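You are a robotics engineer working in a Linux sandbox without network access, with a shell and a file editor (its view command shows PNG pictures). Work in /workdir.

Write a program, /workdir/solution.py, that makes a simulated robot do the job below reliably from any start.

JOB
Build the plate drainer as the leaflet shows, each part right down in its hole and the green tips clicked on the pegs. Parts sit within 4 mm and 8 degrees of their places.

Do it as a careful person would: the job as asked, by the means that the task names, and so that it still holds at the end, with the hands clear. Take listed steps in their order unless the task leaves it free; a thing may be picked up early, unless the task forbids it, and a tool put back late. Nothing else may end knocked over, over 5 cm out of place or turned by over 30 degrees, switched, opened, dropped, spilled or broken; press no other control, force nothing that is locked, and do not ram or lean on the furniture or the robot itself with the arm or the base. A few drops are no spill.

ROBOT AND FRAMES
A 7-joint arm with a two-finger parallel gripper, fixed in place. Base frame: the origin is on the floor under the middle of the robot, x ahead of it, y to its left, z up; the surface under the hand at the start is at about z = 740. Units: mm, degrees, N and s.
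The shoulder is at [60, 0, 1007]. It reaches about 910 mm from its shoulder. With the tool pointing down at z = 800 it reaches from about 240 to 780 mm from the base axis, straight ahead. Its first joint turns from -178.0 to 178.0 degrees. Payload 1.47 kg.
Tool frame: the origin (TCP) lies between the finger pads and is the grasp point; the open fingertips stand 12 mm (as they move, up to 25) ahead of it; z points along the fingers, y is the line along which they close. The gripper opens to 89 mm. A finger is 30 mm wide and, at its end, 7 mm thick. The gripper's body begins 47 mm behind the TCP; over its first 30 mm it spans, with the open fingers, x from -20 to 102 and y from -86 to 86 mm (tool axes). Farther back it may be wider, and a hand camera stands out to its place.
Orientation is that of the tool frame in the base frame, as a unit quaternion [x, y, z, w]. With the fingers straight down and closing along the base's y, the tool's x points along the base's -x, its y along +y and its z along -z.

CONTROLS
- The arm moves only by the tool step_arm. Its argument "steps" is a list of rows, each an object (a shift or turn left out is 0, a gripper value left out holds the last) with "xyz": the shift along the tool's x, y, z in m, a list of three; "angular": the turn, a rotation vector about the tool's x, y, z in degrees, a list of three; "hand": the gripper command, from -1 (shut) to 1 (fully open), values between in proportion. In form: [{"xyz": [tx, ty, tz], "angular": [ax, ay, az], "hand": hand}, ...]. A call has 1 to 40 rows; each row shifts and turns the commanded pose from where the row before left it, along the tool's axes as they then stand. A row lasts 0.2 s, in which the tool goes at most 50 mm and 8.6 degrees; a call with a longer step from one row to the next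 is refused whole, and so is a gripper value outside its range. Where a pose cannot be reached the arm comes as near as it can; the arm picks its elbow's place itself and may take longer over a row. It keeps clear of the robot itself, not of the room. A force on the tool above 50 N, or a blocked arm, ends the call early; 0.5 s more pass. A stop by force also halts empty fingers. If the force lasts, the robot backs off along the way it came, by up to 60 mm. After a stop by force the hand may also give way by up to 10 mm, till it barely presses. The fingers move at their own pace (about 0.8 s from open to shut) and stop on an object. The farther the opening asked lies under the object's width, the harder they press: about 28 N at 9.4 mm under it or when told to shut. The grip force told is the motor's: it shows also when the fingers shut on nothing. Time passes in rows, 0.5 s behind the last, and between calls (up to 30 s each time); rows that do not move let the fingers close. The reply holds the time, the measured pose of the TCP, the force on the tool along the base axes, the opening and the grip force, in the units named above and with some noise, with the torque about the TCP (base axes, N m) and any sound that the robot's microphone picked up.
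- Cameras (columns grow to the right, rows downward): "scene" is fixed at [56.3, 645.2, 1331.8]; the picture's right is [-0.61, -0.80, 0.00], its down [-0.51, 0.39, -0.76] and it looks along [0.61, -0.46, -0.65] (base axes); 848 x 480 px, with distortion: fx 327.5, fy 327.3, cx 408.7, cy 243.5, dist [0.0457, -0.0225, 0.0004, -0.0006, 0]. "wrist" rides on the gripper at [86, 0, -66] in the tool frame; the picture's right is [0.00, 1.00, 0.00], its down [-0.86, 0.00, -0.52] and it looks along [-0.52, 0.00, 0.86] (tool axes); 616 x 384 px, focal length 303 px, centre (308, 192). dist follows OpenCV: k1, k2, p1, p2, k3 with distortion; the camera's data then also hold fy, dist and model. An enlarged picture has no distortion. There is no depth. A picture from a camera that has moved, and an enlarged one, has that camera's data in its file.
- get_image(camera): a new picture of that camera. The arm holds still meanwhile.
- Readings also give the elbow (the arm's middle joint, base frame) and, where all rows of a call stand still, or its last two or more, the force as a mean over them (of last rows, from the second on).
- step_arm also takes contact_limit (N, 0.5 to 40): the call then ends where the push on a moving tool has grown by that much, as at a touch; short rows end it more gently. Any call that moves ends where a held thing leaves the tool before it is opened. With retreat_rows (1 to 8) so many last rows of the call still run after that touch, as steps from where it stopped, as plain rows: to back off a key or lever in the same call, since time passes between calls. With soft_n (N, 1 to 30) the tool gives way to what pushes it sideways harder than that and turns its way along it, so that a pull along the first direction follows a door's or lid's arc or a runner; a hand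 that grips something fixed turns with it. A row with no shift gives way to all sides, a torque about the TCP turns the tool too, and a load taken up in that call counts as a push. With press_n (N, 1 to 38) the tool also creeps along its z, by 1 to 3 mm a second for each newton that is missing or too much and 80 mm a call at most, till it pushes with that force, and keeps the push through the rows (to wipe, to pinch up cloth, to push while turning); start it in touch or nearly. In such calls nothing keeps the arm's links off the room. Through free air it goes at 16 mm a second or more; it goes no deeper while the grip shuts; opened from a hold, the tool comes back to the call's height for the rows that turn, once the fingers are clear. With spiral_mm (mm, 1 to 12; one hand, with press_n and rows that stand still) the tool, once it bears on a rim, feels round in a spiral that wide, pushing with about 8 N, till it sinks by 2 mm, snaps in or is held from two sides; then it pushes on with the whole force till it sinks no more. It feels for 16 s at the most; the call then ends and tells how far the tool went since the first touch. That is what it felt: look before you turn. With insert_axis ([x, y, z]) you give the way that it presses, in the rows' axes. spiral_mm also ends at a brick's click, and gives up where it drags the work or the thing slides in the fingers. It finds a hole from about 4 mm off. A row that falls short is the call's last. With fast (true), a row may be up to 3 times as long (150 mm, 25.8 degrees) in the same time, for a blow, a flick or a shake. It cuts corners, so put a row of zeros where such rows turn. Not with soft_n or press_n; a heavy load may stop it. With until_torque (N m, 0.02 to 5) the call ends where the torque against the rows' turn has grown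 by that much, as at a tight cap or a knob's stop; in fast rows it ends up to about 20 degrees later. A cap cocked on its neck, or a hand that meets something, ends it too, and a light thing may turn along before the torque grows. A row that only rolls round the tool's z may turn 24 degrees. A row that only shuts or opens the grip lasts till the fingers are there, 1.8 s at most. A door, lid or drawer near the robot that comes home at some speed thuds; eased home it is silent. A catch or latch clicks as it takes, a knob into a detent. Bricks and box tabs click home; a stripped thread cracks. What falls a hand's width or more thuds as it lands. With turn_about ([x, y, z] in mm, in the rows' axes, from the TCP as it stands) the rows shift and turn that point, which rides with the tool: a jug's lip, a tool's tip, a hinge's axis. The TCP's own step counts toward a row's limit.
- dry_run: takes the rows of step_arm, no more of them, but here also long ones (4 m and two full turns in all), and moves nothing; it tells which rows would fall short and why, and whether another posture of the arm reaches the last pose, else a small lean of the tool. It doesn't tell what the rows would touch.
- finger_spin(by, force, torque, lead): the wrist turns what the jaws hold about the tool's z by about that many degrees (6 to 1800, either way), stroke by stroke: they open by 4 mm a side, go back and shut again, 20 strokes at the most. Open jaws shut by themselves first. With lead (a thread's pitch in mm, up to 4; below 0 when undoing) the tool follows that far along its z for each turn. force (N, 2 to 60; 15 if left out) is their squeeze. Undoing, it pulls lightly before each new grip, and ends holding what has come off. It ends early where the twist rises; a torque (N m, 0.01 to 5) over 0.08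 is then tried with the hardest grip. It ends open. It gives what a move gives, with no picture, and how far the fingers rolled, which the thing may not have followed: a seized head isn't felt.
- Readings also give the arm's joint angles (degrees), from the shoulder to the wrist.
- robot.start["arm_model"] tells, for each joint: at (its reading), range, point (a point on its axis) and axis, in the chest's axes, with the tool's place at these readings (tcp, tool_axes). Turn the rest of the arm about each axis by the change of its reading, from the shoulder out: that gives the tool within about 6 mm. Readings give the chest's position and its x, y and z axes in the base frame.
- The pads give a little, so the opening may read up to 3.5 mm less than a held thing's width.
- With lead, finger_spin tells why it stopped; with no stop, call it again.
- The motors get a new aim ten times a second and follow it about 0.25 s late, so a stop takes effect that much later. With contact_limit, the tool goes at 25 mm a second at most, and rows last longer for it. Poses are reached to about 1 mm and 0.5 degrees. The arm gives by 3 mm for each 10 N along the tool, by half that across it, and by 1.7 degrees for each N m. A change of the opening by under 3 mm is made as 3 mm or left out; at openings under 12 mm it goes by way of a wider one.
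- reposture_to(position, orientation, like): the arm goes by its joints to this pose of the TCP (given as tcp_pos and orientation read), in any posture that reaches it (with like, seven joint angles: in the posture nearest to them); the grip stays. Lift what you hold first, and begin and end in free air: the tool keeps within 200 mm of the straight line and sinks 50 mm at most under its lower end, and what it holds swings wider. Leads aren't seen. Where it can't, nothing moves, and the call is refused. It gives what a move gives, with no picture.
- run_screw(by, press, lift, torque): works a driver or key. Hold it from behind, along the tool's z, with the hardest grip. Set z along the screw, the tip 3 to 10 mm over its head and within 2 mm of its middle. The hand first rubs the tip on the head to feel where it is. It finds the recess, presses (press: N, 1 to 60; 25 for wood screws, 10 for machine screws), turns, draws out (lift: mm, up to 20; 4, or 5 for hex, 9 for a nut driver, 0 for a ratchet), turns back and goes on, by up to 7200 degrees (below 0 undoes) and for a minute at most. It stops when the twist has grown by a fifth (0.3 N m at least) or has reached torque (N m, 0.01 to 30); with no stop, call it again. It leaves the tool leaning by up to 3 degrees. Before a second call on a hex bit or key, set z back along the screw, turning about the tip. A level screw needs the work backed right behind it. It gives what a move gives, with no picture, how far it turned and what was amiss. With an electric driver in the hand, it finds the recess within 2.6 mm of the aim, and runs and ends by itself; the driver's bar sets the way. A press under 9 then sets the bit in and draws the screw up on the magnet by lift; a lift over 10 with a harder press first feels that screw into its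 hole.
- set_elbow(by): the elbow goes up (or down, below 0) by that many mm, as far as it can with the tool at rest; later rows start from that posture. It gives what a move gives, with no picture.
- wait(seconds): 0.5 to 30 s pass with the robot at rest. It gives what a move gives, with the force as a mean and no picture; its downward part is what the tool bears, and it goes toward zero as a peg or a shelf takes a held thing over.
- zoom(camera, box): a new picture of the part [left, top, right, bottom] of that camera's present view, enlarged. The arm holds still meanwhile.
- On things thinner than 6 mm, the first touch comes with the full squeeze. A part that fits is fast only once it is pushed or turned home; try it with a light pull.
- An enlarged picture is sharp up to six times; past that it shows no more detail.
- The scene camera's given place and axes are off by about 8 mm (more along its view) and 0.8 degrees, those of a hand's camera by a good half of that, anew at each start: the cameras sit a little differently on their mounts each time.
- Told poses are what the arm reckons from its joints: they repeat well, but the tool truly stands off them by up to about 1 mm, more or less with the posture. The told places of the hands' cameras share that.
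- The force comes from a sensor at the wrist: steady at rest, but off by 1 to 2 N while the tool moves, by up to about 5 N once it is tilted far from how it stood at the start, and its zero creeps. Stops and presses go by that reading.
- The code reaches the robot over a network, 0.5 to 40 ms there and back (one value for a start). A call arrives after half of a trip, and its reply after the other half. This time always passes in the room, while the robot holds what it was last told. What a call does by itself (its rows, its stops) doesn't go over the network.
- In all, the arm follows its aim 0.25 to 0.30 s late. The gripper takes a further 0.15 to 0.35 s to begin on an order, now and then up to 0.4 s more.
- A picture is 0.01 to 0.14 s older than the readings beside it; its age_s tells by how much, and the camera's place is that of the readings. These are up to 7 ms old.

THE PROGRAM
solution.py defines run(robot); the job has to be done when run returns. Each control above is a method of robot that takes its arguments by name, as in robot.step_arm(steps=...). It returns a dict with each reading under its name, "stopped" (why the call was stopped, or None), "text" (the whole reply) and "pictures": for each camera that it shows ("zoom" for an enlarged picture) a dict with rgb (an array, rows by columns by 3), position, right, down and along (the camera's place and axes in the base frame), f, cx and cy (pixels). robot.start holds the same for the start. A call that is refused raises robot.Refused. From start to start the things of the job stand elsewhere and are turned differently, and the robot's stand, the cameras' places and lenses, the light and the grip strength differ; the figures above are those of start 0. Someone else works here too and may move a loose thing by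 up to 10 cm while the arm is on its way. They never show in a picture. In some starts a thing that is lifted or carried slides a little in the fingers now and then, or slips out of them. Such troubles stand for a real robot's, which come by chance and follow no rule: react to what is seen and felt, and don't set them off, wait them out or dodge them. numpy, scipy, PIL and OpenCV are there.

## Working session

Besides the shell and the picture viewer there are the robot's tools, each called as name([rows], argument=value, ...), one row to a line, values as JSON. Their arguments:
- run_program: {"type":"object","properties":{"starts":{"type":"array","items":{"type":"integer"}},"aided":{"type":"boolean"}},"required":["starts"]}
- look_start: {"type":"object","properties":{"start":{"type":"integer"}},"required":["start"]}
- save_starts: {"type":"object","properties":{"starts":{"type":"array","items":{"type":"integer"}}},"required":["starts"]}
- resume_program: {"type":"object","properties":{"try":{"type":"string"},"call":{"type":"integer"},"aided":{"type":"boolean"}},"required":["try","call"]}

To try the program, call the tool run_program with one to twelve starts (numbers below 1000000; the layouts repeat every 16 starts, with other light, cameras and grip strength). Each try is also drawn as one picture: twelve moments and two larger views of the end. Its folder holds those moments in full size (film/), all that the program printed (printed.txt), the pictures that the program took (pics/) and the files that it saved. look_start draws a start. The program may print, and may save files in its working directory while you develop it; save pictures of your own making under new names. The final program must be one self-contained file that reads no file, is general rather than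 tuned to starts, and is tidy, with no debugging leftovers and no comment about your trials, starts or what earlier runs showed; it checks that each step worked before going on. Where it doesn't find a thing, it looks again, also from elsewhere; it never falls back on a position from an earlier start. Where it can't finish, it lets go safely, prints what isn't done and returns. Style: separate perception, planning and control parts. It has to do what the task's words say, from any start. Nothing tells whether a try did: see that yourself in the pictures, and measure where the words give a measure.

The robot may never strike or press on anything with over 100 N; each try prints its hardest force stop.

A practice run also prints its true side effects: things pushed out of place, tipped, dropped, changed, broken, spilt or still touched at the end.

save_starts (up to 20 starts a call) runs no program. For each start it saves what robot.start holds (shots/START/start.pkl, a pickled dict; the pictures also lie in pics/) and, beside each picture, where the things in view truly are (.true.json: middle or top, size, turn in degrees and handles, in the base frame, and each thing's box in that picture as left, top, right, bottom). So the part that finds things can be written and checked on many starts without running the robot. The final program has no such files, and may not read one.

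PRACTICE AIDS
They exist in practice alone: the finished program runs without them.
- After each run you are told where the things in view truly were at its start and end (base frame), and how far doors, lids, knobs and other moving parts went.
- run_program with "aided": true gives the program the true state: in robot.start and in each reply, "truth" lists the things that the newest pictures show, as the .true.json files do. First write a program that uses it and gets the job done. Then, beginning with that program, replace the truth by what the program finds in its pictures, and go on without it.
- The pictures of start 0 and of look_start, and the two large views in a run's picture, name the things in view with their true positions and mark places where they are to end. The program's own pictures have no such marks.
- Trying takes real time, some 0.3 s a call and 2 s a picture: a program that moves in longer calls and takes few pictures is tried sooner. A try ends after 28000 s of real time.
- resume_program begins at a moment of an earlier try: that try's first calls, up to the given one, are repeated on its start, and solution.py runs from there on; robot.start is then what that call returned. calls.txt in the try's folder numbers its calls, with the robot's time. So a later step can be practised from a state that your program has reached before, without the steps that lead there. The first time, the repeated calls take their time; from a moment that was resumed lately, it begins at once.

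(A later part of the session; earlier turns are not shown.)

```bash
cd /workdir && cat src/30_perception.py
```

```text
# =============================================================================
# Perception
# =============================================================================

POOR_FIT, FAIR_FIT, GOOD_FIT, CLEAR_FIT = 0.3, 0.45, 0.55, 0.7


class View:
    """A picture from the hand camera. The camera tells how it truly sits on its mount."""

    def __init__(self, picture, camera, opening):
        self.rgb = np.asarray(picture["rgb"], np.float32)
        self.told = pose_from([picture[k] for k in ("right", "down", "along")], picture["position"])
        self.focal = picture["f"]
        self.centre = np.array([picture["cx"], picture["cy"]]) - 0.5
        self.camera, self.opening = camera, opening
        self.kept = {}

    @property
    def pose(self):
        return self.told @ self.camera.error

    def keep(self, key, make):
        if key not in self.kept:
            self.kept[key] = make()

    def forget(self):
        self.kept = {}

    def pixels(self, local):
        return local[..., :2] / np.maximum(local[..., 2:], 1e-3) * self.focal + self.centre

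    def project(self, points):
        return self.pixels(place(inverse(self.pose), points))

    def rays(self, pixels):
        local = np.concatenate([(pixels - self.centre) / self.focal, np.ones(pixels.shape[:-1] + (1,))], -1)
        return local @ self.pose[:3, :3].T

    def on_level(self, pixels, level):
        rays, eye = self.rays(pixels), origin(self.pose)
        return eye + rays * ((level - eye[2]) / np.minimum(rays[..., 2:], -1e-3))

    def sample(self, image, pixels):
        """Nearest values of a picture-sized array."""
        columns = np.clip(pixels[..., 0] + 0.5, 0, image.shape[1] - 1).astype(int)
        rows = np.clip(pixels[..., 1] + 0.5, 0, image.shape[0] - 1).astype(int)
        return image[rows, columns]

    def clear(self):
        """Where the picture shows something other than the fingers."""
        def make():
            mask = np.zeros(self.rgb.shape[:2], np.uint8)
            mask[3:-3, 3:-3] = 1
            for low, high in finger_boxes(self.opening)[:8]:
                corners = lattice(*zip(low - 0.8, high + 0.8))
                pixels = self.pixels(place(inverse(CAMERA_IN_TOOL @ self.camera.error), corners))
                cv2.fillConvexPoly(mask, cv2.convexHull(np.clip(pixels, -9999, 9999).astype(np.int32)), 0)
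            return mask > 0
        return self.keep("clear", make)

    def shows(self, points):
        return self.sample(self.clear(), self.project(points))

    def colour(self, name):
        """How much each pixel is of that colour, from 0 to 1."""
        def make():
            return colour_share(cv2.GaussianBlur(self.rgb, (0, 0), 0.8) / self.camera.white, name)
        return self.keep(name, make)

    def slopes(self):
        return self.keep("slopes", lambda: slopes_of(cv2.GaussianBlur(self.rgb, (0, 0), 1.0)))

    def straight_edges(self):
        """The rays through the two ends of each straight edge."""
        def make():
            found = cv2.createLineSegmentDetector().detect(self.rgb.mean(-1).astype(np.uint8))[0]
            ends = np.zeros((0, 2, 2)) if found is None else found.reshape(-1, 2, 2)
            return self.rays(ends[(length(ends[:, 1] - ends[:, 0]) > 12) & self.sample(self.clear(), ends.mean(1))])
        return self.keep("straight", make)

    def faintest(self):
        """The least slope that stands out from the grain."""
        return self.keep("faintest", lambda: 0.5 + 2.0 * np.percentile(length(self.slopes()[0][::4, ::4]), 40))

    def evidence(self, colour, blur):
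        """Edge directions as complex numbers, spread over blur pixels.

        Those of a colour point out of it; else their angle is doubled and so has no sign.
        """
        blur = 2 ** (round(2 * np.log2(max(blur, 1.0))) / 2)

        def make():
            if colour:
                across, down = slopes_of(cv2.GaussianBlur(self.colour(colour), (0, 0), blur))
                field = -(across + 1j * down) * 2.8 * blur
            else:
                across, down = self.slopes()
                power = (across ** 2 + down ** 2).sum(-1) + (1.5 * self.faintest()) ** 2
                parts = [cv2.GaussianBlur(part.sum(-1) / power, (0, 0), blur)
                         for part in (across ** 2 - down ** 2, 2 * across * down)]
                field = (parts[0] + 1j * parts[1]) * max(1.0, blur / 2)
            return (field / np.maximum(1, abs(field))).astype(np.complex64)
        return self.keep((colour, blur), make)

    def expect(self, outline, poses, floor=None):
        """Where an outline shows: points in the camera's frame, pixels, normals and weights."""
        to_camera = inverse(self.pose) @ poses
        points, normals, weights = outline.seen_from(origin(inverse(to_camera)))
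        local = place(to_camera, points)
        pixels = self.pixels(local)
        normals = unit(normals @ np.swapaxes(to_camera[..., :2, :3], -1, -2))
        weights = weights * self.sample(self.clear(), pixels)
        if floor is not None:
            weights = weights * (local @ self.pose[2, :3] + self.pose[2, 3] > floor)
        return local, pixels, normals, weights


def slopes_of(image):
    return cv2.Sobel(image, cv2.CV_32F, 1, 0) / 8, cv2.Sobel(image, cv2.CV_32F, 0, 1) / 8


def colour_share(rgb, name):
    red, green, blue = np.moveaxis(rgb, -1, 0)
    if name == "green":
        share = ((green - np.maximum(red, blue)) / (green + 10) - 0.10) / 0.12
    elif name == "brown":
        share = np.minimum(((red - blue) / (red + 20) - 0.17) / 0.06, ((red - green) / (abs(red - blue) + 3) - 0.45) / 0.08)
    else:
        share = np.minimum((red - blue) / (red + 20) - 0.25, (red - green) / (red + 20) - 0.03) / 0.06
    return np.clip(share, 0, 1).astype(np.float32)


def white_of(views):
    """The colour cast, from the greyish pixels."""
    rgb = np.vstack([view.rgb[::4, ::4].reshape(-1, 3) for view in views])
    grey = rgb[(rgb.min(1) > 50) & (rgb.max(1) < 245) & (rgb.min(1) > 0.75 * rgb.max(1))]
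    return np.median(grey / grey.mean(1, keepdims=True), axis=0) if len(grey) else np.ones(3, np.float32)


# ---- the board, and the camera's seat on its mount

def wood_centres(picture, level):
    """Where the patches of wood in any camera's picture lie at that level, the largest first."""
    wood = colour_share(np.asarray(picture["rgb"], np.float32), "wood") > 0.5
    _, _, stats, centres = cv2.connectedComponentsWithStats(
        cv2.morphologyEx(wood.astype(np.uint8), cv2.MORPH_OPEN, np.ones((5, 5))))
    found = []
    for index in 1 + np.argsort(-stats[1:, cv2.CC_STAT_AREA])[:3]:
        right, down = (centres[index] - (picture["cx"], picture["cy"])) / picture["f"]
        ray = np.array([right, down, 1.0]) @ np.array([picture[k] for k in ("right", "down", "along")])
        if ray[2] < -0.2 and stats[index, cv2.CC_STAT_AREA] > 400:
            found.append(picture["position"] + ray * (level - picture["position"][2]) / ray[2])
    return found


def hole_spots(view, level):
    """Middles of the small dark spots in wood, in pixels."""
    size = 2 * int(10 * view.focal / (origin(view.pose)[2] - level)) + 1
    red, wood = view.rgb[..., 0], view.colour("wood")
    around = cv2.morphologyEx(cv2.GaussianBlur(red, (0, 0), 1.0), cv2.MORPH_CLOSE, np.ones((size, size)))
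    dark = 1 - red / (around + 1)
    count, labels, stats, _ = cv2.connectedComponentsWithStats((dark > 0.35).astype(np.uint8))
    spots = []
    for index in range(1, count):
        left, top, width, height, area = stats[index]
        if (area < 8 or max(width, height) > min(size, 2.5 * min(width, height)) or min(left, top) < 6
                or left + width > red.shape[1] - 6 or top + height > red.shape[0] - 6):
            continue
        window = np.s_[top - 5:top + height + 5, left - 5:left + width + 5]
        spot = cv2.dilate((labels[window] == index).astype(np.uint8), np.ones((5, 5)))
        ring = cv2.dilate(spot, np.ones((5, 5))) > spot
        if wood[window][ring].mean() > 0.9 and dark[window][ring].max() < 0.25:
            moments = cv2.moments(np.clip((dark[window] - 0.1) / 0.4, 0, 1) * spot)
            spots.append((left - 5 + moments["m10"] / moments["m00"], top - 5 + moments["m01"] / moments["m00"]))
    return np.array(spots).reshape(-1, 2)


def recognise_board(view, level):
    """The board's rough pose from its pattern of holes, with the spots seen and the holes that
    they are; or None."""
    spots = hole_spots(view, level)
    if len(spots) < 12:
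        return None
    points = view.on_level(spots, level)
    steps = points[:, None] - points
    gaps = length(steps) + 1e6 * np.eye(len(points))
    pitch = np.median(gaps.min(1))
    if abs(pitch - 30) > 8:
        return None
    eye = origin(view.pose)
    points = eye + (points - eye) * 30 / pitch
    rows = np.degrees(np.angle(np.exp(2j * np.radians(heading(steps[abs(gaps - pitch) < 3]))).sum())) / 2
    poses = np.concatenate([shift((points[:, None] - place(facing, HOLES)).reshape(-1, 3)) @ facing
                            for facing in turn(Z, [rows - 90, rows + 90])])
    misses = length(place(poses, HOLES)[:, :, None] - points)
    best = np.minimum(misses.min(-1), 7).sum(1).argmin()
    found = misses[best].min(-1) < 7
    if found.sum() < 13 or found[-4:].sum() < 2:
        return None
    return poses[best], spots[misses[best].argmin(-1)[found]], HOLES[found]


def calibrate(sightings, board, camera):
    """Fits the camera's seat and the board's pose to the holes seen; returns the board's pose."""
    # The unknowns: the camera's error, the board's, and that of the arm's reckoning in each view.
    spreads = np.array([(5, 5, 8, 0.7, 0.7, 0.7), (50, 50, 50, 0.02, 0.02, 10)]
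                       + [(0.5, 0.5, 0.5, 0.08, 0.08, 0.08)] * len(sightings))

    def motions(values):
        values = values.reshape(-1, 6) * spreads
        return shift(values[:, :3]) @ turn(values[:, 3:])

    def misses(values):
        error, board_error, *view_errors = motions(values)
        found = [view.pixels(place(inverse(view.told @ error @ slack) @ board @ board_error, holes)) - spots
                 for (view, spots, holes), slack in zip(sightings, view_errors)]
        return np.r_[np.concatenate(found).ravel() / 0.2, values]

    solution = least_squares(misses, np.zeros(spreads.size), loss="soft_l1", f_scale=3.0)
    if np.median(abs(solution.fun)) > 3:
        raise Trouble("the pictures of the board do not agree")
    camera.error, board_error = motions(solution.x)[:2]
    return board @ board_error


# ---- fitting outlines to pictures

class Fit:
    """A fitted pose; quality is the share of the outline that lies on edges."""

    def __init__(self, kind, pose, quality, views):
        self.kind, self.pose, self.quality, self.views = kind, pose, quality, views


def agreement(kind, views, poses, blur, floor=None):
    """How well each of many poses fits the pictures, to within about blur mm."""
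    scores = []
    for some in np.array_split(poses, 1 + len(poses) // 2000):
        total, seen = 0.0, kind.rough.weight.sum() / 3
        for view in views:
            local, pixels, normals, weights = view.expect(kind.rough, some, floor)
            if weights.any():
                scale = view.focal / np.median(local[..., 2][weights > 0])
                facing = (normals[..., 0] - 1j * normals[..., 1]) ** (1 if kind.colour else 2)
                found = view.sample(view.evidence(kind.colour, blur * scale), pixels)
                total = total + (weights * (found * facing).real).sum(-1)
                seen = seen + weights.sum(-1)
        scores.append(np.broadcast_to(total / seen, len(some)))
    return np.concatenate(scores)


def match_edges(kind, view, pose, reach, floor):
    """Looks for an edge across each sample of the outline.

    Returns the samples, the normals of the planes of sight through the edges found (both in
    the base frame), the samples' weights, whether an edge was found, and mm to a pixel.
    """
    local, pixels, normals, weights = view.expect(kind.outline, pose, floor)
    local, pixels, normals, weights = (values[weights > 0] for values in (local, pixels, normals, weights))
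    if len(local) < 8:
        return None
    scale = np.median(local[:, 2]) / view.focal
    width = max(reach / scale, 1.5)
    count = int(2 * width + 5 * kind.wire / scale) + 6
    offsets = np.arange(-count, count + 1) / 2
    grid = (pixels[:, None] + offsets[:, None] * normals[:, None]).astype(np.float32)

    def profile(image):
        return cv2.remap(image, grid, None, cv2.INTER_LINEAR, borderMode=cv2.BORDER_REPLICATE)

    across, down = map(profile, view.slopes())
    a, b = normals[:, 0, None, None], normals[:, 1, None, None]
    slope, aslant = across * a + down * b, length(down * a - across * b)
    strength = length(slope)
    if kind.wire:
        # Across a wire the brightness both rises and falls.
        rises, falls, aslant = (gaussian_filter1d(values, 1.6 * kind.wire / scale) for values in
                                (length(np.maximum(slope, 0)), length(np.minimum(slope, 0)), aslant))
        strength = 2 * np.sqrt(rises * falls) * (np.minimum(rises, falls) > 0.2 * np.maximum(rises, falls))
    merit = np.sqrt(strength) * (strength > np.maximum(view.faintest(), 1.5 * aslant))
    if kind.colour == "green":
        share = profile(view.colour("green"))
        change = np.roll(share, 5, 1) - np.roll(share, -5, 1)
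        merit = merit * change * (change > 0.25)
    peak = (strength >= np.roll(strength, 1, 1)) & (strength > np.roll(strength, -1, 1))
    merit = merit * peak * (abs(offsets) <= width) * np.exp(-(offsets / width) ** 2)
    rows, best = np.arange(len(local)), np.clip(merit.argmax(1), 1, len(offsets) - 2)
    before, at, after = (strength[rows, best + i] for i in (-1, 0, 1))
    offset = offsets[best] + 0.25 * (after - before) / np.maximum(2 * at - before - after, 1e-6)
    found = merit.max(1) > 0
    edges = (pixels + (offset * found)[:, None] * normals - view.centre) / view.focal
    planes = unit(np.column_stack([normals, -(normals * edges).sum(1)]))
    return place(view.pose, local), planes @ view.pose[:3, :3].T, weights, found, scale


def colour_support(kind, views, pose, floor):
    """Up to 1 as the pictures show the kind's colour along the part's axis."""
    if not kind.colour:
        return 1.0
    points = place(pose, along(kind.marks, 4.0)[0])
    points = points[points[:, 2] > (floor or 0)]
    shares = np.concatenate([view.sample(view.colour(kind.colour), view.project(points))[view.shows(points)]
                             for view in views])
    return min(1.0, (shares.sum() + 0.5) / (0.5 * len(shares) + 0.5))


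def refine(kind, views, pose, spread, frame=None, prior=None, floor=None, reaches=(3.0, 2.0, 1.2, 0.8)):
    """Draws a pose onto the edges. It may leave the prior by about spread: three shifts and
    three turns in the given frame (if none, level axes through the part's middle)."""
    prior = pose if prior is None else prior
    frame = shift(place(prior, kind.middle)) if frame is None else frame
    stiffness = 1 / np.array(spread, float) ** 2
    for reach in reaches:
        matches = [(view, match_edges(kind, view, pose, reach, floor)) for view in views]
        matches = [(origin(view.pose), *match) for view, match in matches if match]
        if not matches:
            return Fit(kind, pose, 0.0, 0)
        start = inverse(pose)
        for _ in range(3):
            away = inverse(frame) @ pose @ inverse(prior) @ frame
            matrix, pull = np.diag(stiffness), -stiffness * np.r_[origin(away), turn_of(away)]
            shares = []
            for eye, points, planes, weights, found, scale in matches:
                points = place(pose @ start, points)
                gaps = ((points - eye) * planes).sum(1)
                levers = np.radians(np.cross(points - origin(frame), planes))
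                rows = np.hstack([planes @ frame[:3, :3], levers @ frame[:3, :3]])
                noise = 0.12 + 0.4 * scale + 0.12 * kind.wire
                trust = found * weights * 60 / kind.outline.weight.sum() / noise ** 2
                trust = trust / (1 + (gaps / max(noise, reach / 3)) ** 2)
                matrix += rows.T @ (rows * trust[:, None])
                pull -= rows.T @ (gaps * trust)
                shares.append(((found * weights * np.exp(-(gaps / noise / 2.5) ** 2)).sum(), weights.sum()))
            step = np.linalg.solve(matrix, pull)
            pose = frame @ shift(step[:3]) @ turn(step[3:]) @ inverse(frame) @ pose
    met, seen = np.array(shares).T
    quality = met.sum() / seen.sum() * colour_support(kind, views, pose, floor)
    return Fit(kind, pose, quality, int((met > 0.1 * kind.outline.weight.sum()).sum()))


def home_in(kind, views, pose, blur, freedom, frame=None, floor=None):
    """Random search round a rough pose, ever finer; freedom weighs the three shifts and turns."""
    random = np.random.default_rng(0)
    scales = np.array(freedom, float) * np.repeat([0.8, np.degrees(0.8 / kind.size)], 3)
    while blur > 0.9:
        centre = shift(place(pose, kind.middle)) if frame is None else frame
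        steps = random.normal(size=(160, 6)) * scales * blur
        steps[0] = 0
        trials = centre @ shift(steps[:, :3]) @ turn(steps[:, 3:]) @ inverse(centre) @ pose
        pose = trials[agreement(kind, views, trials, blur, floor).argmax()]
        blur *= 0.75
    return pose


def best_fit(kind, views, guesses, blur, spread, floor=None, frame=None, prior=None, reaches=(2.0, 1.2, 0.8)):
    """The fit from the most promising of many guesses."""
    guess = guesses[agreement(kind, views, guesses, blur, floor).argmax()]
    pose = home_in(kind, views, guess, blur, np.minimum(1, np.array(spread) / (6, 6, 6, 8, 8, 8)), frame, floor)
    return refine(kind, views, pose, spread, frame, guess if prior is None else prior, floor, reaches)


def in_colour(kind, views, points, slack):
    """Which points lie in the kind's colour, give or take slack mm, in most views that show them."""
    hits, seen = np.zeros(points.shape[:-1]), np.zeros(points.shape[:-1])
    for view in views:
        size = 2 * int(slack * view.focal / np.median(length(points - origin(view.pose))) + 0.5) + 1
        pixels = view.project(points)
        shown = view.sample(view.clear(), pixels)
        hits += shown * (view.sample(cv2.dilate(view.colour(kind.colour), np.ones((size, size))), pixels) > 0.5)
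        seen += shown
    return (hits >= min(2, len(views))) & (hits > 0.6 * seen)


def resting_poses(kind, views, spots, stance, yaws):
    """The ways the part may rest at the spots, as far as its colour allows."""
    if kind.colour and len(spots):
        spots = spots[in_colour(kind, views, spots + place(stance, kind.middle), 4.0)]
    poses = (shift(spots)[:, None] @ turn(Z, yaws) @ stance).reshape(-1, 4, 4)
    if kind.colour and len(poses):
        poses = poses[in_colour(kind, views, place(poses, kind.marks), 4.0).all(1)]
    return poses


def shanks_between(first, second):
    """Frames on the short straight lines that the edges in two pictures could be; z runs along them."""
    eyes, rays = [origin(view.pose) for view in (first, second)], [first.straight_edges(), second.straight_edges()]
    planes = [unit(np.cross(ends[:, 0], ends[:, 1])) for ends in rays]
    pairs = np.nonzero(abs(planes[0] @ planes[1].T) < 0.99)
    rays, planes = ([values[index] for values, index in zip(both, pairs)] for both in (rays, planes))
    direction = unit(np.cross(*planes))
    ends = [eye + ray * ((plane @ (other - eye))[:, None] / (1e-9 + (ray * plane[:, None]).sum(-1)))[..., None]
            for eye, other, ray, plane in zip(eyes, eyes[::-1], rays, planes[::-1])]
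    marks = np.sort((np.array(ends) * direction[:, None]).sum(-1))
    low, high = marks[..., 0].max(0), marks[..., 1].min(0)
    middles = ends[0][:, 0] + direction * ((low + high) / 2 - (ends[0][:, 0] * direction).sum(-1))[:, None]
    sound = (high - low > 12) & (np.ptp(marks, axis=(0, 2)) < 130)
    return shift(middles[sound]) @ turn(swing(Z, direction[sound]))


def askew_poses(kind, views, shanks):
    """The ways in which the part could have its shank on the likeliest of these lines."""
    scores, chosen = agreement(SHANK, views, shanks, 2.0), []
    while len(chosen) < 40 and scores.max() > 0.25:
        chosen.append(shanks[scores.argmax()])
        local = place(inverse(chosen[-1]), origin(shanks))
        scores = scores * ((length(local[:, :2]) > 5) | (abs(local[:, 2]) > 40))
    rolls = turn(Z, [0] if kind.round else np.arange(0, 360, 8))
    ways = np.concatenate([rolls, rolls @ DOWN])[:, None] @ shift(-kind.shank)
    return (np.reshape(chosen, (-1, 1, 1, 4, 4)) @ ways).reshape(-1, 4, 4)


def discover(kind, views, guesses, blur, count, floor=None, askew=False):
    """Fits at the most promising places among many guesses, the best first. At each place, the
    different ways to lie or stand compete."""
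    if not len(guesses):
        return []
    scores, middles, axes = agreement(kind, views, guesses, blur, floor), place(guesses, kind.middle), axis_z(guesses)
    spread = (8, 8, 8, 10, 10, 10) if askew else (8, 8, 1.0, 2, 2, 15) if kind.round else (8, 8, 1.0, 4, 4, 8)
    fits = []
    while len(fits) < count and scores.max() > 0.1:
        near = length(middles - middles[scores.argmax()]) < max(14.0, 3 * blur)
        enough, rivals = 0.6 * scores.max(), []
        open_ = near.copy()
        while len(rivals) < 4 and (open_ & (scores > enough)).any():
            best = np.where(open_, scores, -1).argmax()
            rivals.append(best_fit(kind, views, guesses[best][None], blur, spread, floor))
            open_ &= angle_between(axes, axes[best]) > 50
        fits.append(max(rivals, key=lambda fit: fit.quality))
        scores[near] = 0
    return sorted(fits, key=lambda fit: -fit.quality)


def fit_at_rest(kind, views, pose):
    """Fits a part that stands or lies at about that pose."""
    frame, near = shift(place(pose, kind.middle)), span(-6, 6, 2)
    spread = (4, 4, 0.4, 0.7, 0.7, 0.01 if abs(axis_z(pose)[2]) > 0.9 and kind.round else 5)
    return best_fit(kind, views, variants(pose, frame, near, near), 1.5, spread)


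def fit_in_holder(kind, views, pose):
    """Fits a part that stands in a holder at about that pose; a hoop has room to lean there."""
    frame, near = pose @ shift(HOLDER_HEIGHT / 2 * Z), span(-4, 4, 2)
    leans, spread = ([0], (4, 4, 0.4, 0.7, 0.7, 0.01)) if kind.round else (span(-12, 12, 1.5), (2, 2, 0.5, 4, 0.7, 1))
    return best_fit(kind, views, variants(pose, frame, near, near, about_x=leans), 1.5, spread,
                    origin(pose)[2] + HOLDER_HEIGHT, frame)


def fit_in_seat(kind, views, home, pivot, floor, rise):
    """Fits a part that may lean about the pivot, and stand proud of its home pose by up to rise."""
    leans = span(-4, 4, 2)
    guesses = variants(home, pivot, z=span(0, rise, 2), about_x=leans, about_y=leans if kind.round else [0])
    spread = (0.7, 0.7, 0.2 + rise / 3, *((1.5, 1.5, 0.01) if kind.round else (3, 1, 0.2)))
    searched = best_fit(kind, views, guesses, 1.5, spread, floor, pivot, home)
    direct = refine(kind, views, home, spread, pivot, floor=floor, reaches=(4.0, 3.0, 2.0, 1.2, 0.8))
    return searched if searched.quality > direct.quality + 0.02 else direct


def fit_in_hand(kind, views, expected, pads, doubt):
    """Fits a held part: where it is expected, its height doubted by so many mm, or else wherever it may have
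    slid. The pads' frame has x along the rod held and y across the pads, which leave it no play about z."""
    shifts = np.where(abs(pads[2, :3]) > 0.7, doubt, (2.0, 0.8, 2.0))
    turns = np.array([0.01 if kind.round else 4, 3, 0.4 if kind in HELD_UPRIGHT else 1.5])
    rough = home_in(kind, views, expected, 2.5, np.minimum(1, np.r_[shifts / 2, turns / 3]), pads)
    fit = max((refine(kind, views, pose, np.r_[shifts, turns], pads, expected) for pose in (expected, rough)),
              key=lambda fit: fit.quality)
    for doubtful, way, swung, blur in ((0.8, 3, 21, 2.5), (0.6, 4, 60, 4.0)):
        if fit.quality < doubtful:
            slides, swings = np.arange(-4, 5) * way, np.linspace(-swung, swung, 15 if swung < 30 else 21)
            guesses = variants(expected, pads, slides, [0], slides, [0] if kind.round else swings, swings)
            slid = best_fit(kind, views, guesses, blur, (4, 0.8, 4, *(turns * (1, 2, 1))), frame=pads)
            fit = slid if slid.quality > fit.quality + 0.1 else fit
    return fit


def find_racked_hoops(views, guesses, floor):
    """Fits of the hoops in their rack. A clear one shows where the row runs; of the row's slots,
    those that look most like tall hoops hold these."""
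    kinds, near = (TALL_HOOP, LOW_HOOP), (-3, 0, 3)
    count, rows = KIT[TALL_HOOP] + KIT[LOW_HOOP], []

    def run_totals(scores):
        return np.convolve(np.max(scores, 1), np.ones(count), "valid")

    def promise(slots):
        return run_totals([[agreement(kind, views, variants(slot, slot, near, near, about_x=span(-9, 9, 3)), 2.0,
                                      floor).max() for kind in kinds] for slot in slots]).max()

    for anchor in discover(LOW_HOOP, views, guesses, 3.0, 3, floor):
        row = shift(origin(anchor.pose)) @ turn(Z, heading(anchor.pose[:3, 0]))
        rows.append(row @ shift(np.outer(np.arange(1 - count, count) * RACK_PITCH, Y)))
    if not rows:
        return []
    fits = [[fit_in_holder(kind, views, slot) for kind in kinds] for slot in max(rows, key=promise)]
    scores = np.array([[fit.quality * (fit.views >= 2) for fit in pair] for pair in fits])
    filled = run_totals(scores).argmax() + np.arange(count)
    tall_first = filled[np.argsort(scores[filled] @ (-1, 1))]
    if scores[filled].max(1).mean() < GOOD_FIT:
        return []
    return [fits[slot][rank >= KIT[TALL_HOOP]] for rank, slot in enumerate(tall_first)]


def find_board_again(views, board):
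    """Fits the board, which may have been pushed a little or else a long way."""
    fits = []
    for way, angle, blur in ((12, 4, 2.0), (105, 16, 5.0)):
        moves = lattice(span(-way, way, blur), span(-way, way, blur), [0], span(-angle, angle, blur / 2))
        guesses = board @ shift(moves[:, :3]) @ turn(Z, moves[:, 3])
        fits.append(best_fit(BOARD, views, guesses, blur, (6, 6, 0.1, 0.01, 0.01, 3)))
    return fits[1] if fits[1].quality > fits[0].quality + 0.1 else fits[0]


def find_mat(views, board):
    guesses = board @ shift(lattice(span(-64, 64, 8), span(-80, 80, 8), [-BOARD_THICKNESS]))
    return best_fit(MAT, views, guesses, 6.0, (10, 10, 0.1, 0.01, 0.01, 1), reaches=(8, 5, 3, 2))


def find_leaflet(views, board):
    places = lattice(span(130, 270, 14), span(-160, 160, 16), [-BOARD_THICKNESS - 5], span(-110, -70, 5))
    guesses = board @ shift(places[:, :3]) @ turn(Z, places[:, 3]) @ turn(X, LEAFLET_SLOPE)
    return best_fit(LEAFLET, views, guesses, 8.0, (12, 12, 1, 1, 1, 5), reaches=(8, 5, 3, 2))
```

```bash
cd /workdir && cat src/40_planning.py src/50_control.py
```

```text
# =============================================================================
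# Planning
# =============================================================================

STAND_OFF = 70.0
LOOK_GAP = 24.0
EASY, AWKWARD, LAST_RESORT = 3.0, 7.0, 35.0


class Kinematics:
    """The arm's joints, to tell beforehand which poses it reaches at ease."""

    def __init__(self, start):
        model, chest = start["arm_model"], pose_from(start["chest axes"], start["chest position"])
        self.zero, self.limits = np.array(model["at"]), np.array(model["range"])
        self.points = place(chest, model["point"])
        self.axes = unit(np.array(model["axis"]) @ chest[:3, :3].T)
        self.home = chest @ pose_from(model["tool_axes"], model["tcp"])
        self.shoulder = self.points[0]

    def forward(self, joints):
        """The tool's poses, and the joints' axes and points."""
        moved, axes, points = np.tile(np.eye(4), (len(joints), 1, 1)), [], []
        for axis, point, angles in zip(self.axes, self.points, (joints - self.zero).T):
            axes.append(moved[:, :3, :3] @ axis)
            points.append(place(moved, point))
            moved = moved @ shift(point) @ turn(axis, angles) @ shift(-point)
        return moved @ self.home, np.stack(axes, 1), np.stack(points, 1)

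    def bearing(self, tools):
        return heading(origin(tools) - self.shoulder)

    def twist(self, tools):
        """How far the hand is turned from having its camera outward."""
        return wrap(yaw_and_lean(tools)[0] - self.bearing(tools))

    def solve(self, tools):
        """Joint angles with the elbow up, the strain of each posture (inf: out of reach), and
        balls round the forearm."""
        joints = np.tile([0.0, 10, 0, 100, 0, 80, 0], (len(tools), 1))
        joints[:, 0], joints[:, 6] = self.bearing(tools), -self.twist(tools)
        for step in range(30):
            poses, axes, points = self.forward(joints)
            miss = np.hstack([(origin(tools) - origin(poses)) / 5, turn_of(tools @ inverse(poses))])
            slopes = np.concatenate([np.radians(np.cross(axes, origin(poses)[:, None] - points)) / 5, axes], 2)
            elbow_up = np.eye(7)[2] * (0.01 if step < 20 else 0.0)
            matrix = slopes @ np.swapaxes(slopes, 1, 2) + np.diag(elbow_up + (0.02 if step < 8 else 0.002))
            change = np.linalg.solve(matrix, slopes @ miss[..., None] - (elbow_up * joints)[..., None])[..., 0]
            joints += change / np.maximum(1, abs(change).max(1, keepdims=True) / 25)
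            joints = np.clip(joints, self.limits[:, 0] + 4, self.limits[:, 1] - 4)
            joints[:, 3] = np.clip(joints[:, 3], 34, 168)
        strain = (np.maximum(0, 55 - joints[:, 3]) / 10 + np.maximum(0, joints[:, 3] - 150) / 10
                  + np.maximum(0, abs(joints[:, 6]) - 110) / 25 + np.maximum(0, abs(joints[:, 4]) - 60) / 40
                  + np.maximum(0, 25 - joints[:, 5]) / 25 + abs(joints[:, 2]) / 40)
        strain[length(miss) > 0.3] = np.inf
        forearm = np.stack([points[:, 4] + (points[:, 3] - points[:, 4]) * share for share in (0, 0.2, 0.4)], 1)
        return joints, strain, forearm


def yaw_and_lean(tools):
    """A tool's orientation as a heading with the fingers down, then a lean (a rotation vector)."""
    lean = swing(-Z, axis_z(tools))
    return heading((turn(-lean) @ tools)[..., :3, 0]), lean


def tool_poses(positions, yaws, leans):
    return shift(positions) @ turn(leans) @ turn(Z, yaws) @ DOWN


def straight(start, goal, step=45.0, spin=None):
    """Poses along a straight way, without the first. The hand turns by spin, else the short way."""
    (yaw, lean), (last_yaw, last_lean) = yaw_and_lean(start), yaw_and_lean(goal)
    spin = wrap(last_yaw - yaw) if spin is None else spin
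    way = origin(goal) - origin(start)
    count = int(max(length(way) / step, (abs(spin) + length(last_lean - lean)) / 8.0)) + 1
    shares = np.arange(1, count + 1)[:, None] / count
    return tool_poses(origin(start) + shares * way, yaw + shares[:, 0] * spin, lean + shares * (last_lean - lean))


def looking_at(target, distances, yaws, tilts):
    """Tool poses that have the target in the middle of what the camera sees beyond the fingers."""
    tools = turn(Z, yaws) @ DOWN @ turn(Y, tilts)
    spots = np.asarray(distances, float)[..., None] * unit(np.array([0, -0.16, 1.0]))
    return shift(target - origin(tools @ CAMERA_IN_TOOL @ shift(spots))) @ tools


def box_edges(boxes, step):
    points = []
    for low, high in boxes:
        grid = lattice(*[span(a, b, step) for a, b in zip(low, high)])
        points.append(grid[(np.isclose(grid, low) | np.isclose(grid, high)).sum(1) >= 2])
    return np.vstack(points)


class Slab:
    """A box-shaped obstacle."""

    def __init__(self, pose, low, high):
        self.pose, self.low, self.high = pose, np.array(low, float), np.array(high, float)

    def distance(self, points):
        return box_distance(place(inverse(self.pose), points), self.low, self.high)


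class Part:
    """One part: where it is, and the seat it has been put in. A stray has fallen or been moved."""

    def __init__(self, kind, pose, stray=False):
        self.kind, self.pose, self.seat = kind, pose, None
        self.stray, self.seen_closely = stray, False

    @property
    def upright(self):
        return axis_z(self.pose)[2] > 0.9

    @property
    def in_holder(self):
        return self.kind in HELD_UPRIGHT and self.upright

    @property
    def middle(self):
        return place(self.pose, self.kind.middle)

    def balls(self):
        return np.column_stack([place(self.pose, self.kind.balls[:, :3]), self.kind.balls[:, 3]])


def balls_of(parts):
    return np.vstack([np.zeros((0, 4))] + [part.balls() for part in parts])


class Room:
    """What is known of the table and the things on it."""

    def __init__(self, kinematics, level):
        self.kinematics = kinematics
        self.board = None
        self.table_level = level
        self.supports, self.fixtures, self.parts = [], [], []
        self.column = Slab(shift(kinematics.shoulder), (-85, -85, -400), (85, 85, 90))

    def slabs(self):
        table = Slab(np.eye(4), (-3000, -3000, 0), (3000, 3000, self.table_level))
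        return [table, self.column] + self.supports + self.fixtures

    def level_at(self, points):
        """The height of what a thing at these places would rest on."""
        levels = np.full(points.shape[:-1], self.table_level)
        for slab in self.supports:
            local = place(inverse(slab.pose), points)[..., :2]
            inside = ((local > slab.low[:2]) & (local < slab.high[:2])).all(-1)
            levels = np.where(inside, np.maximum(levels, slab.pose[2, 3] + slab.high[2]), levels)
        return levels

    def spots(self, centre, radius, step):
        """Places round the centre at which a thing may rest; near a step, on both levels."""
        offsets = lattice(span(-radius, radius, step), span(-radius, radius, step), [0])
        spots = centre + offsets[length(offsets) <= radius]
        levels = self.level_at(spots + circle(step + 4, 0, 6)[:, None])
        low, high = (np.column_stack([spots[:, :2], level]) for level in (levels.min(0), levels.max(0)))
        return np.vstack([low, high[high[:, 2] > low[:, 2]]])

    def move_board(self, pose):
        """The board has been pushed, and with it all that is seated."""
        for part in self.parts:
            if part.seat:
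                part.pose = pose @ inverse(self.board) @ part.pose
        self.board = self.supports[1].pose = pose

    def is_taken(self, kind, pose):
        """Whether a part at this pose would lie in a known one that it could be mistaken for."""
        balls = Part(kind, pose).balls()
        others = balls_of(part for part in self.parts if kind.colour in (None, part.kind.colour))
        gaps = length(balls[:, None, :3] - others[:, :3]) - balls[:, 3:] - others[:, 3]
        return (gaps < -4).any() or (gaps < 3).any(1).mean() > 0.5

    def is_open(self, points):
        """Which points lie clear of all that is known, and no higher over it than a part can reach."""
        heights = points[..., 2] - self.level_at(points)
        open_ = (heights > -3) & (heights < 130)
        balls = self.balls()
        open_[open_] = (length(points[open_][:, None] - balls[:, :3]) > balls[:, 3] + 3).all(1)
        return open_

    def balls(self, but=None):
        return balls_of(part for part in self.parts if part is not but)

    def hand_clearance(self, tools, opening, but=None):
        """The least gap between the hand and everything else. All but the pads count 3 mm larger."""
        boxes = np.concatenate([finger_boxes(opening), BODY_BOXES])
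        boxes[2:] += np.array([[-3.0], [3.0]])
        points = place(tools, np.vstack([box_edges(boxes[:2], 8.0), box_edges(boxes[2:], 40.0)]))
        gaps = np.min([slab.distance(points).min(-1) for slab in self.slabs()], axis=0)
        balls = self.balls(but)
        balls = balls[length(balls[:, None, :3] - origin(tools)).min(1) < 220]
        if len(balls):
            local = place(inverse(tools), balls[:, :3])
            for low, high in boxes:
                gaps = np.minimum(gaps, (box_distance(local, low, high) - balls[:, 3]).min(-1))
        return gaps

    def ball_clearance(self, centres, radii, but=None):
        """The least gap between each set of balls and everything else."""
        gaps = np.min([(slab.distance(centres) - radii).min(-1) for slab in self.slabs()], axis=0)
        balls = self.balls(but)
        for index, some in enumerate(centres):
            near = balls[length(balls[:, :3] - some.mean(0)) < 150]
            if len(near):
                gaps[index] = min(gaps[index], ((length(near[:, None, :3] - some) - radii).T - near[:, 3]).min())
        return gaps

    def clearance(self, tools, opening, held, in_tool):
        """The least gap between the hand, with the part that it may hold, and everything else."""
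        gaps = self.hand_clearance(tools, opening, held)
        if held:
            centres = place(tools @ in_tool, held.kind.balls[:, :3])
            gaps = np.minimum(gaps, self.ball_clearance(centres, held.kind.balls[:, 3], held))
        return gaps

    def arm_strain(self, tools, but=None):
        """The cost of holding the tool there: inf if it is out of reach or the forearm hits something."""
        _, strain, forearm = self.kinematics.solve(tools)
        strain[self.ball_clearance(forearm, 55.0, but) < 5] = np.inf
        return strain

    def costs(self, ways, opening, but=None, least=0.8):
        """The cost of each way, given as a few tool poses that must all be free and in reach."""
        costs = np.where((axis_z(ways[:, 0])[:, 2] < 0.1) & (abs(self.kinematics.twist(ways[:, 0])) < 165),
                         0.0, np.inf)
        for stage in range(ways.shape[1]):
            open_ = np.isfinite(costs)
            if open_.any():
                gaps = self.hand_clearance(shift(1.5 * Z) @ ways[open_, stage], opening, but)
                costs[open_] += np.where(gaps < least, np.inf, np.maximum(0, 8 - gaps) / 8)
        open_ = np.isfinite(costs)
        if open_.any():
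            strain = self.arm_strain(ways[open_].reshape(-1, 4, 4), but)
            costs[open_] += strain.reshape(-1, ways.shape[1]).max(1)
        return costs

    def way_out(self, tool, opening, held, in_tool):
        """The shift that draws a part out of its holder, or from among what it lies in, so that it can be lifted."""
        if held.in_holder:
            return 30 * axis_z(held.pose)

        def freedom(way):
            path = np.vstack([span(0.1, 1, 0.07)[:, None] * way, way + np.outer(span(6, 90, 6), Z)])
            return min(0.5, self.clearance(shift(path) @ tool, opening, held, in_tool).min()) - length(way[:2]) / 100

        if freedom(30 * Z) > 0:
            return 30 * Z
        directions = np.vstack([circle(1, 1.5, 8), circle(1, 0.4, 12), np.outer((1, -1), axis_z(held.pose))])
        return max([30 * Z] + [reach * way for way in unit(directions) for reach in (25, 50, 90) if way[2] > -0.1],
                   key=freedom)

    def route(self, start, twist, goal, opening, held=None, in_tool=None):
        """The lowest free way from start to goal, as legs of tool poses; or None."""
        kinematics = self.kinematics
        spin = kinematics.twist(goal) - twist + wrap(kinematics.bearing(goal) - kinematics.bearing(start))

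        def raised(pose, level, inward):
            toward = (kinematics.shoulder - origin(pose)) * (1, 1, 0)
            return shift(Z * max(0, level - pose[2, 3]) + unit(toward) * inward * (length(toward) > 550)) @ pose

        at_ends = self.clearance(np.stack([start, goal]), opening, held, in_tool)
        levels = min(start[2, 3], goal[2, 3]) + np.arange(0, 330, 30)
        # Away from the two ends the gap has to widen: briskly, if there is such a way.
        for widening, level, inward in lattice((0.2, 0.02), levels, (0, 90)):
            first, last = raised(start, level, inward), raised(goal, level, inward)
            poses = np.concatenate([straight(start, first, 12.0), straight(first, last, 20.0, spin),
                                    straight(last, goal, 12.0)])
            ways = length(origin(poses) - origin(np.stack([start, goal]))[:, None])
            slack = 0.5 if widening > 0.1 else np.maximum(0.5, at_ends - 2)
            needed = np.minimum(12, ((at_ends - slack)[:, None] + widening * ways).min(0))
            ahead = (ways[0] > 70) & (abs(kinematics.twist(poses)) < 165)
            if ((self.clearance(poses, opening, held, in_tool) >= needed).all()
                    and np.isfinite(self.arm_strain(np.r_[poses[ahead][::2], [goal]], held)).all()):
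                legs = [straight(start, first), straight(first, last, spin=spin), straight(last, goal)]
                return [leg for leg, (a, b) in zip(legs, ((start, first), (first, last), (last, goal)))
                        if not np.allclose(a, b)]
        return None

    def viewpoint(self, tool, target, distance, opening, earlier=()):
        """A tool pose from which the camera sees the target: near the present one, but from
        another direction than the earlier ones."""
        yaws, tilts, ranges = lattice(np.arange(0, 360, 20), (-15, 0, 15, 30), (distance, distance + 70)).T
        tools = looking_at(target, ranges, yaws, tilts)
        sights = target - origin(tools @ CAMERA_IN_TOOL)
        costs = (self.costs(tools[:, None], opening, least=25.0) + (ranges - distance) / 70
                 + abs(self.kinematics.twist(tools) - self.kinematics.twist(tool)) / 120 + abs(tilts - 5) / 60)
        for eye in earlier:
            costs += np.maximum(0, 35 - angle_between(sights, target - eye)) / 6
        return tools[costs.argmin()] if np.isfinite(costs.min()) else None


class Plan:
    """How a part is picked up; with a stopover, it is put down there to be taken anew."""

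    def __init__(self, cost=np.inf, grasp=None, tool=None):
        self.cost, self.grasp, self.tool, self.stopover = cost, grasp, tool, None


class Planner:
    """Chooses how to hold one part; it shuns the tool poses at which picking up has failed."""

    def __init__(self, room, part, failed=()):
        self.room, self.part, self.failed, self.known = room, part, failed, {}

    def hold(self, pose, grasp, lift=40.0, least=0.8):
        """The cheapest way to have the part at that pose in this grasp, lift included."""
        key = (pose.tobytes(), grasp)
            room, kind = self.room, self.part.kind
            tools = pose @ kind.spins @ grasp.pose
            ways = np.stack([tools, tools @ shift(-35 * Z), tools @ shift(-STAND_OFF * Z), shift(lift * Z) @ tools], 1)
            costs = room.costs(ways, grasp.opening, self.part, least)
            for tool in self.failed:
                miss = inverse(tool) @ tools
                costs += 3.0 * ((length(origin(miss)) < 12) & (length(turn_of(miss)) < 25))
            eyes = origin(ways[:, -1] @ CAMERA_IN_TOOL)
            for foot in place(pose, kind.feet) + (lift - LOOK_GAP) * Z:
                sights = foot + span(0.1, 0.9, 0.05)[:, None] * (eyes - foot)[:, None]
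                costs += 1.0 * (room.ball_clearance(sights, 5.0, self.part) < 0)
            self.known[key] = Plan(costs.min(), grasp, tools[costs.argmin()])

    def carry(self, start, goal, lift=40.0):
        """The cheapest grasp that suits both poses."""
        best = Plan()
        for grasp in self.part.kind.grasps:
            if grasp.cost >= best.cost:
                break
            pick = self.hold(start, grasp)
            if grasp.cost + pick.cost < best.cost:
                cost = grasp.cost + pick.cost + self.hold(goal, grasp, lift).cost
                best = Plan(cost, grasp, pick.tool) if cost < best.cost else best
        return best

    def free_spot(self):
        """A roomy place on the mat, in easy reach."""
        room, mat = self.room, self.room.supports[0]
        spots = place(mat.pose, lattice(*(span(-half + 90, half - 90, 25) for half in MAT_HALF), [0]))
        gaps = room.ball_clearance((spots + 15 * Z)[:, None] + circle(70, 0, 16), 0.0, self.part)
        gaps = np.minimum(gaps, room.ball_clearance((spots + 15 * Z)[:, None], 0.0, self.part))
        reach = length((spots - room.kinematics.shoulder)[:, :2])
        return spots[(abs(reach - 520) / 100 + length(spots - self.part.middle) / 400 - np.minimum(gaps, 14)).argmin()]

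    def over_free_spot(self, pose):
        """The pose shifted to rest with its lowest point on a free spot."""
        kind = self.part.kind
        lowest = (place(pose, kind.balls[:, :3])[:, 2] - kind.balls[:, 3]).min()
        return shift(self.free_spot() - (*place(pose, kind.middle)[:2], lowest)) @ pose

    def plan(self, home, lift):
        part, kind = self.part, self.part.kind
        if kind is PEG and not part.upright:
            ends = part.pose, part.pose @ kind.inverted
            part.pose = min(ends, key=lambda pose: self.carry(pose, home, lift).cost)
        best = self.carry(part.pose, home, lift)
        if best.cost > AWKWARD:
            spot = shift(self.free_spot())
            # Fingers that reach under a thin part have to let go of it a little above the mat.
            flat = shift((0, 0, 0 if kind.round else 9)) @ spot @ turn(Z, np.arange(0, 360, 45)) @ kind.lying
            for stopover in [spot @ kind.standing] * (kind.round and kind is not PEG) + list(flat):
                cost = self.carry(self.over_free_spot(stopover), home, lift).cost
                if cost < best.cost - AWKWARD / 2:
                    first = self.carry(part.pose, stopover)
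                    if cost + first.cost < best.cost:
                        best, first.stopover = first, stopover
                        best.cost += cost
        if best.grasp is None:
            # Wherever it topples from a free spot, it will be easier to take than here.
            stopover = self.over_free_spot(part.pose)
            best = self.carry(part.pose, stopover)
            best.stopover, best.cost = stopover, best.cost + LAST_RESORT
        return best


# =============================================================================
# Control
# =============================================================================

GIVE = 0.7  # mm that the arm yields to each newton, pressing down


class Arm:
    """Moves the tool and the fingers, and keeps track of the commanded pose."""

    def __init__(self, robot):
        self.robot, self.reply = robot, robot.start
        self.aim, self.snaps, self.unloaded = self.pose, 0, 0.0

    @property
    def pose(self):
        pose = shift(self.reply["tcp_pos"])
        pose[:3, :3] = Rotation.from_quat(self.reply["orientation"]).as_matrix()
        return pose

    @property
    def opening(self):
        return self.reply["width"]

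    def step(self, rows, **options):
        self.reply = self.robot.step_arm(steps=rows, **options)
        self.snaps += "snap" in (self.reply.get("heard") or "")
        return not self.reply["stopped"]

    def is_at(self, goal):
        miss = inverse(goal) @ self.pose
        return length(origin(miss)) < 4 and length(turn_of(miss)) < 2

    def follow(self, poses, **options):
        """Goes through the poses; False if something stopped the arm."""
        moves = inverse(np.concatenate([self.aim[None], poses[:-1]])) @ poses
        rows = [{"xyz": (origin(move) / 1000).tolist(), "angular": turn_of(move).tolist()} for move in moves]
        for first in range(0, len(rows), 40):
            if not self.step(rows[first:first + 40], **options):
                self.aim = self.pose
                return False
        # The commanded pose isn't told; lean the reckoning of it toward the readings.
        miss = inverse(poses[-1]) @ self.pose
        share = 0.3 if length(origin(miss)) < 1.5 else 1.0
        self.aim = poses[-1] @ shift(share * origin(miss)) @ turn(share * turn_of(miss))
        return True

    def move(self, goal, step=45.0, **options):
        return self.follow(straight(self.aim, goal, step), **options)

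    def reposture(self, goal, joints):
        """Takes the posture nearest to these joint angles, if the arm can."""
        try:
            self.reply = self.robot.reposture_to(position=origin(goal).tolist(), like=joints.tolist(),
                                                 orientation=Rotation.from_matrix(goal[:3, :3]).as_quat().tolist())
        except self.robot.Refused:
            self.reply = self.robot.set_elbow(by=200)
        self.aim = self.pose

    def tare(self):
        self.unloaded = self.reply["wrist_force"][2]

    def press(self, force, way):
        """Creeps down till the tool pushes with the force or has gone at least that way."""
        level, axis = self.pose[2, 3], self.aim[:3, :3].T @ -Z
        for _ in range(4):
            free = self.step([{}] * int(np.clip(5 + way / 2.5, 6, 40)), insert_axis=axis.tolist(),
                             press_n=float(np.clip(force + self.unloaded, 1, 38)))
            push = self.reply["wrist_force"][2] - self.unloaded
            if not free or push > 0.75 * force or level - self.pose[2, 3] > way:
                break
        self.aim = shift((self.pose[2, 3] - GIVE * max(0.0, push) - self.aim[2, 3]) * Z) @ self.aim

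    def ease(self):
        """Takes the push off, and with it the bend that it has put into the arm."""
        self.press(1.5, 5.0)

    def grip(self, opening):
        self.step([{"hand": float(np.clip(2 * opening / WIDEST - 1, -1, 1))}])
        return self.opening


class Lost(Trouble):
    """A part isn't where it was thought to be."""

    def __init__(self, part):
        super().__init__(f"the {part.kind.name} was lost")
        self.part = part


class Mover:
    """Moves the hand through the room, with or without a part in it."""

    def __init__(self, robot):
        self.arm = Arm(robot)
        self.kinematics = Kinematics(robot.start)
        self.room = Room(self.kinematics, TABLE_GUESS)
        self.held = self.grasp = self.in_tool = None

    @property
    def held_pose(self):
        return self.arm.pose @ self.in_tool

    def check_hold(self):
        if self.held and self.arm.reply["stopped"]:
            self.arm.grip(0.0)
        if self.held and self.arm.opening < 0.7 * self.grasp.width:
            part, self.held = self.held, None
            part.pose = self.held_pose
            raise Lost(part)

    def carry(self, goal, step=45.0, **options):
        """A short straight move with a part in the fingers."""
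        self.arm.move(goal, step, **options)
        self.check_hold()

    def follow_route(self, goal):
        arm = self.arm
        twist, wrist = self.kinematics.twist(arm.aim), -arm.reply["joint angles"][6]
        legs = self.room.route(arm.aim, wrist + wrap(twist - wrist), goal, arm.opening, self.held, self.in_tool)
        for leg in legs or ():
            arm.follow(leg)
            self.check_hold()
            if not arm.is_at(leg[-1]):
                return False
        return legs is not None

    def straighten(self, allowed):
        """The upper arm winds round as the arm works. Past the allowed angle it is unwound, high over the table."""
        kinematics = self.kinematics
        if abs(self.arm.reply["joint angles"][2]) > allowed:
            above = shift(kinematics.shoulder) @ turn(Z, kinematics.bearing(self.arm.aim)) @ shift((430, 0, 80)) @ DOWN
            if not self.follow_route(above):
                self.arm.move(shift((above[2, 3] - self.arm.aim[2, 3]) * Z) @ self.arm.aim)
            self.arm.reposture(above, kinematics.solve(above[None])[0][0])
            self.check_hold()

    def try_travel(self, goal):
        """Goes to the goal round all that is in the way; False if the arm finds no way."""
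        if self.held is None:
            self.straighten(75)
        if self.follow_route(goal):
            return True
        self.straighten(0)
        return self.follow_route(goal)

    def travel(self, goal):
        if not self.try_travel(goal):
            raise Trouble("the hand finds no way to its goal")


class Camera:
    """The camera on the hand."""

    def __init__(self, robot, arm):
        self.robot, self.arm = robot, arm
        self.error, self.white = np.eye(4), np.ones(3, np.float32)
        self.whole = View(robot.start["pictures"]["wrist"], self, arm.opening)

    def look(self):
        return View(self.robot.get_image(camera="wrist")["pictures"]["wrist"], self, self.arm.opening)

    def look_at(self, points, margin):
        """An enlarged picture that holds the points and margin mm round them."""
        local = place(inverse(self.arm.pose @ CAMERA_IN_TOOL @ self.error), points)
        pixels, rim = self.whole.pixels(local), margin * self.whole.focal / np.maximum(local[:, 2:], 30)
        size = np.array(self.whole.rgb.shape[1::-1], float)
        low, high = np.clip((pixels - rim).min(0), 0, size), np.clip((pixels + rim).max(0), 0, size)
        share = max(((high - low) / size).max(), 1 / 6)
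        if share > 0.9:
            return self.look()
        corner = np.clip((low + high - size * share) / 2, 0, size * (1 - share))
        reply = self.robot.zoom(camera="wrist", box=[round(v) for v in (*corner, *(corner + size * share))])
        return View(reply["pictures"]["zoom"], self, self.arm.opening)
```

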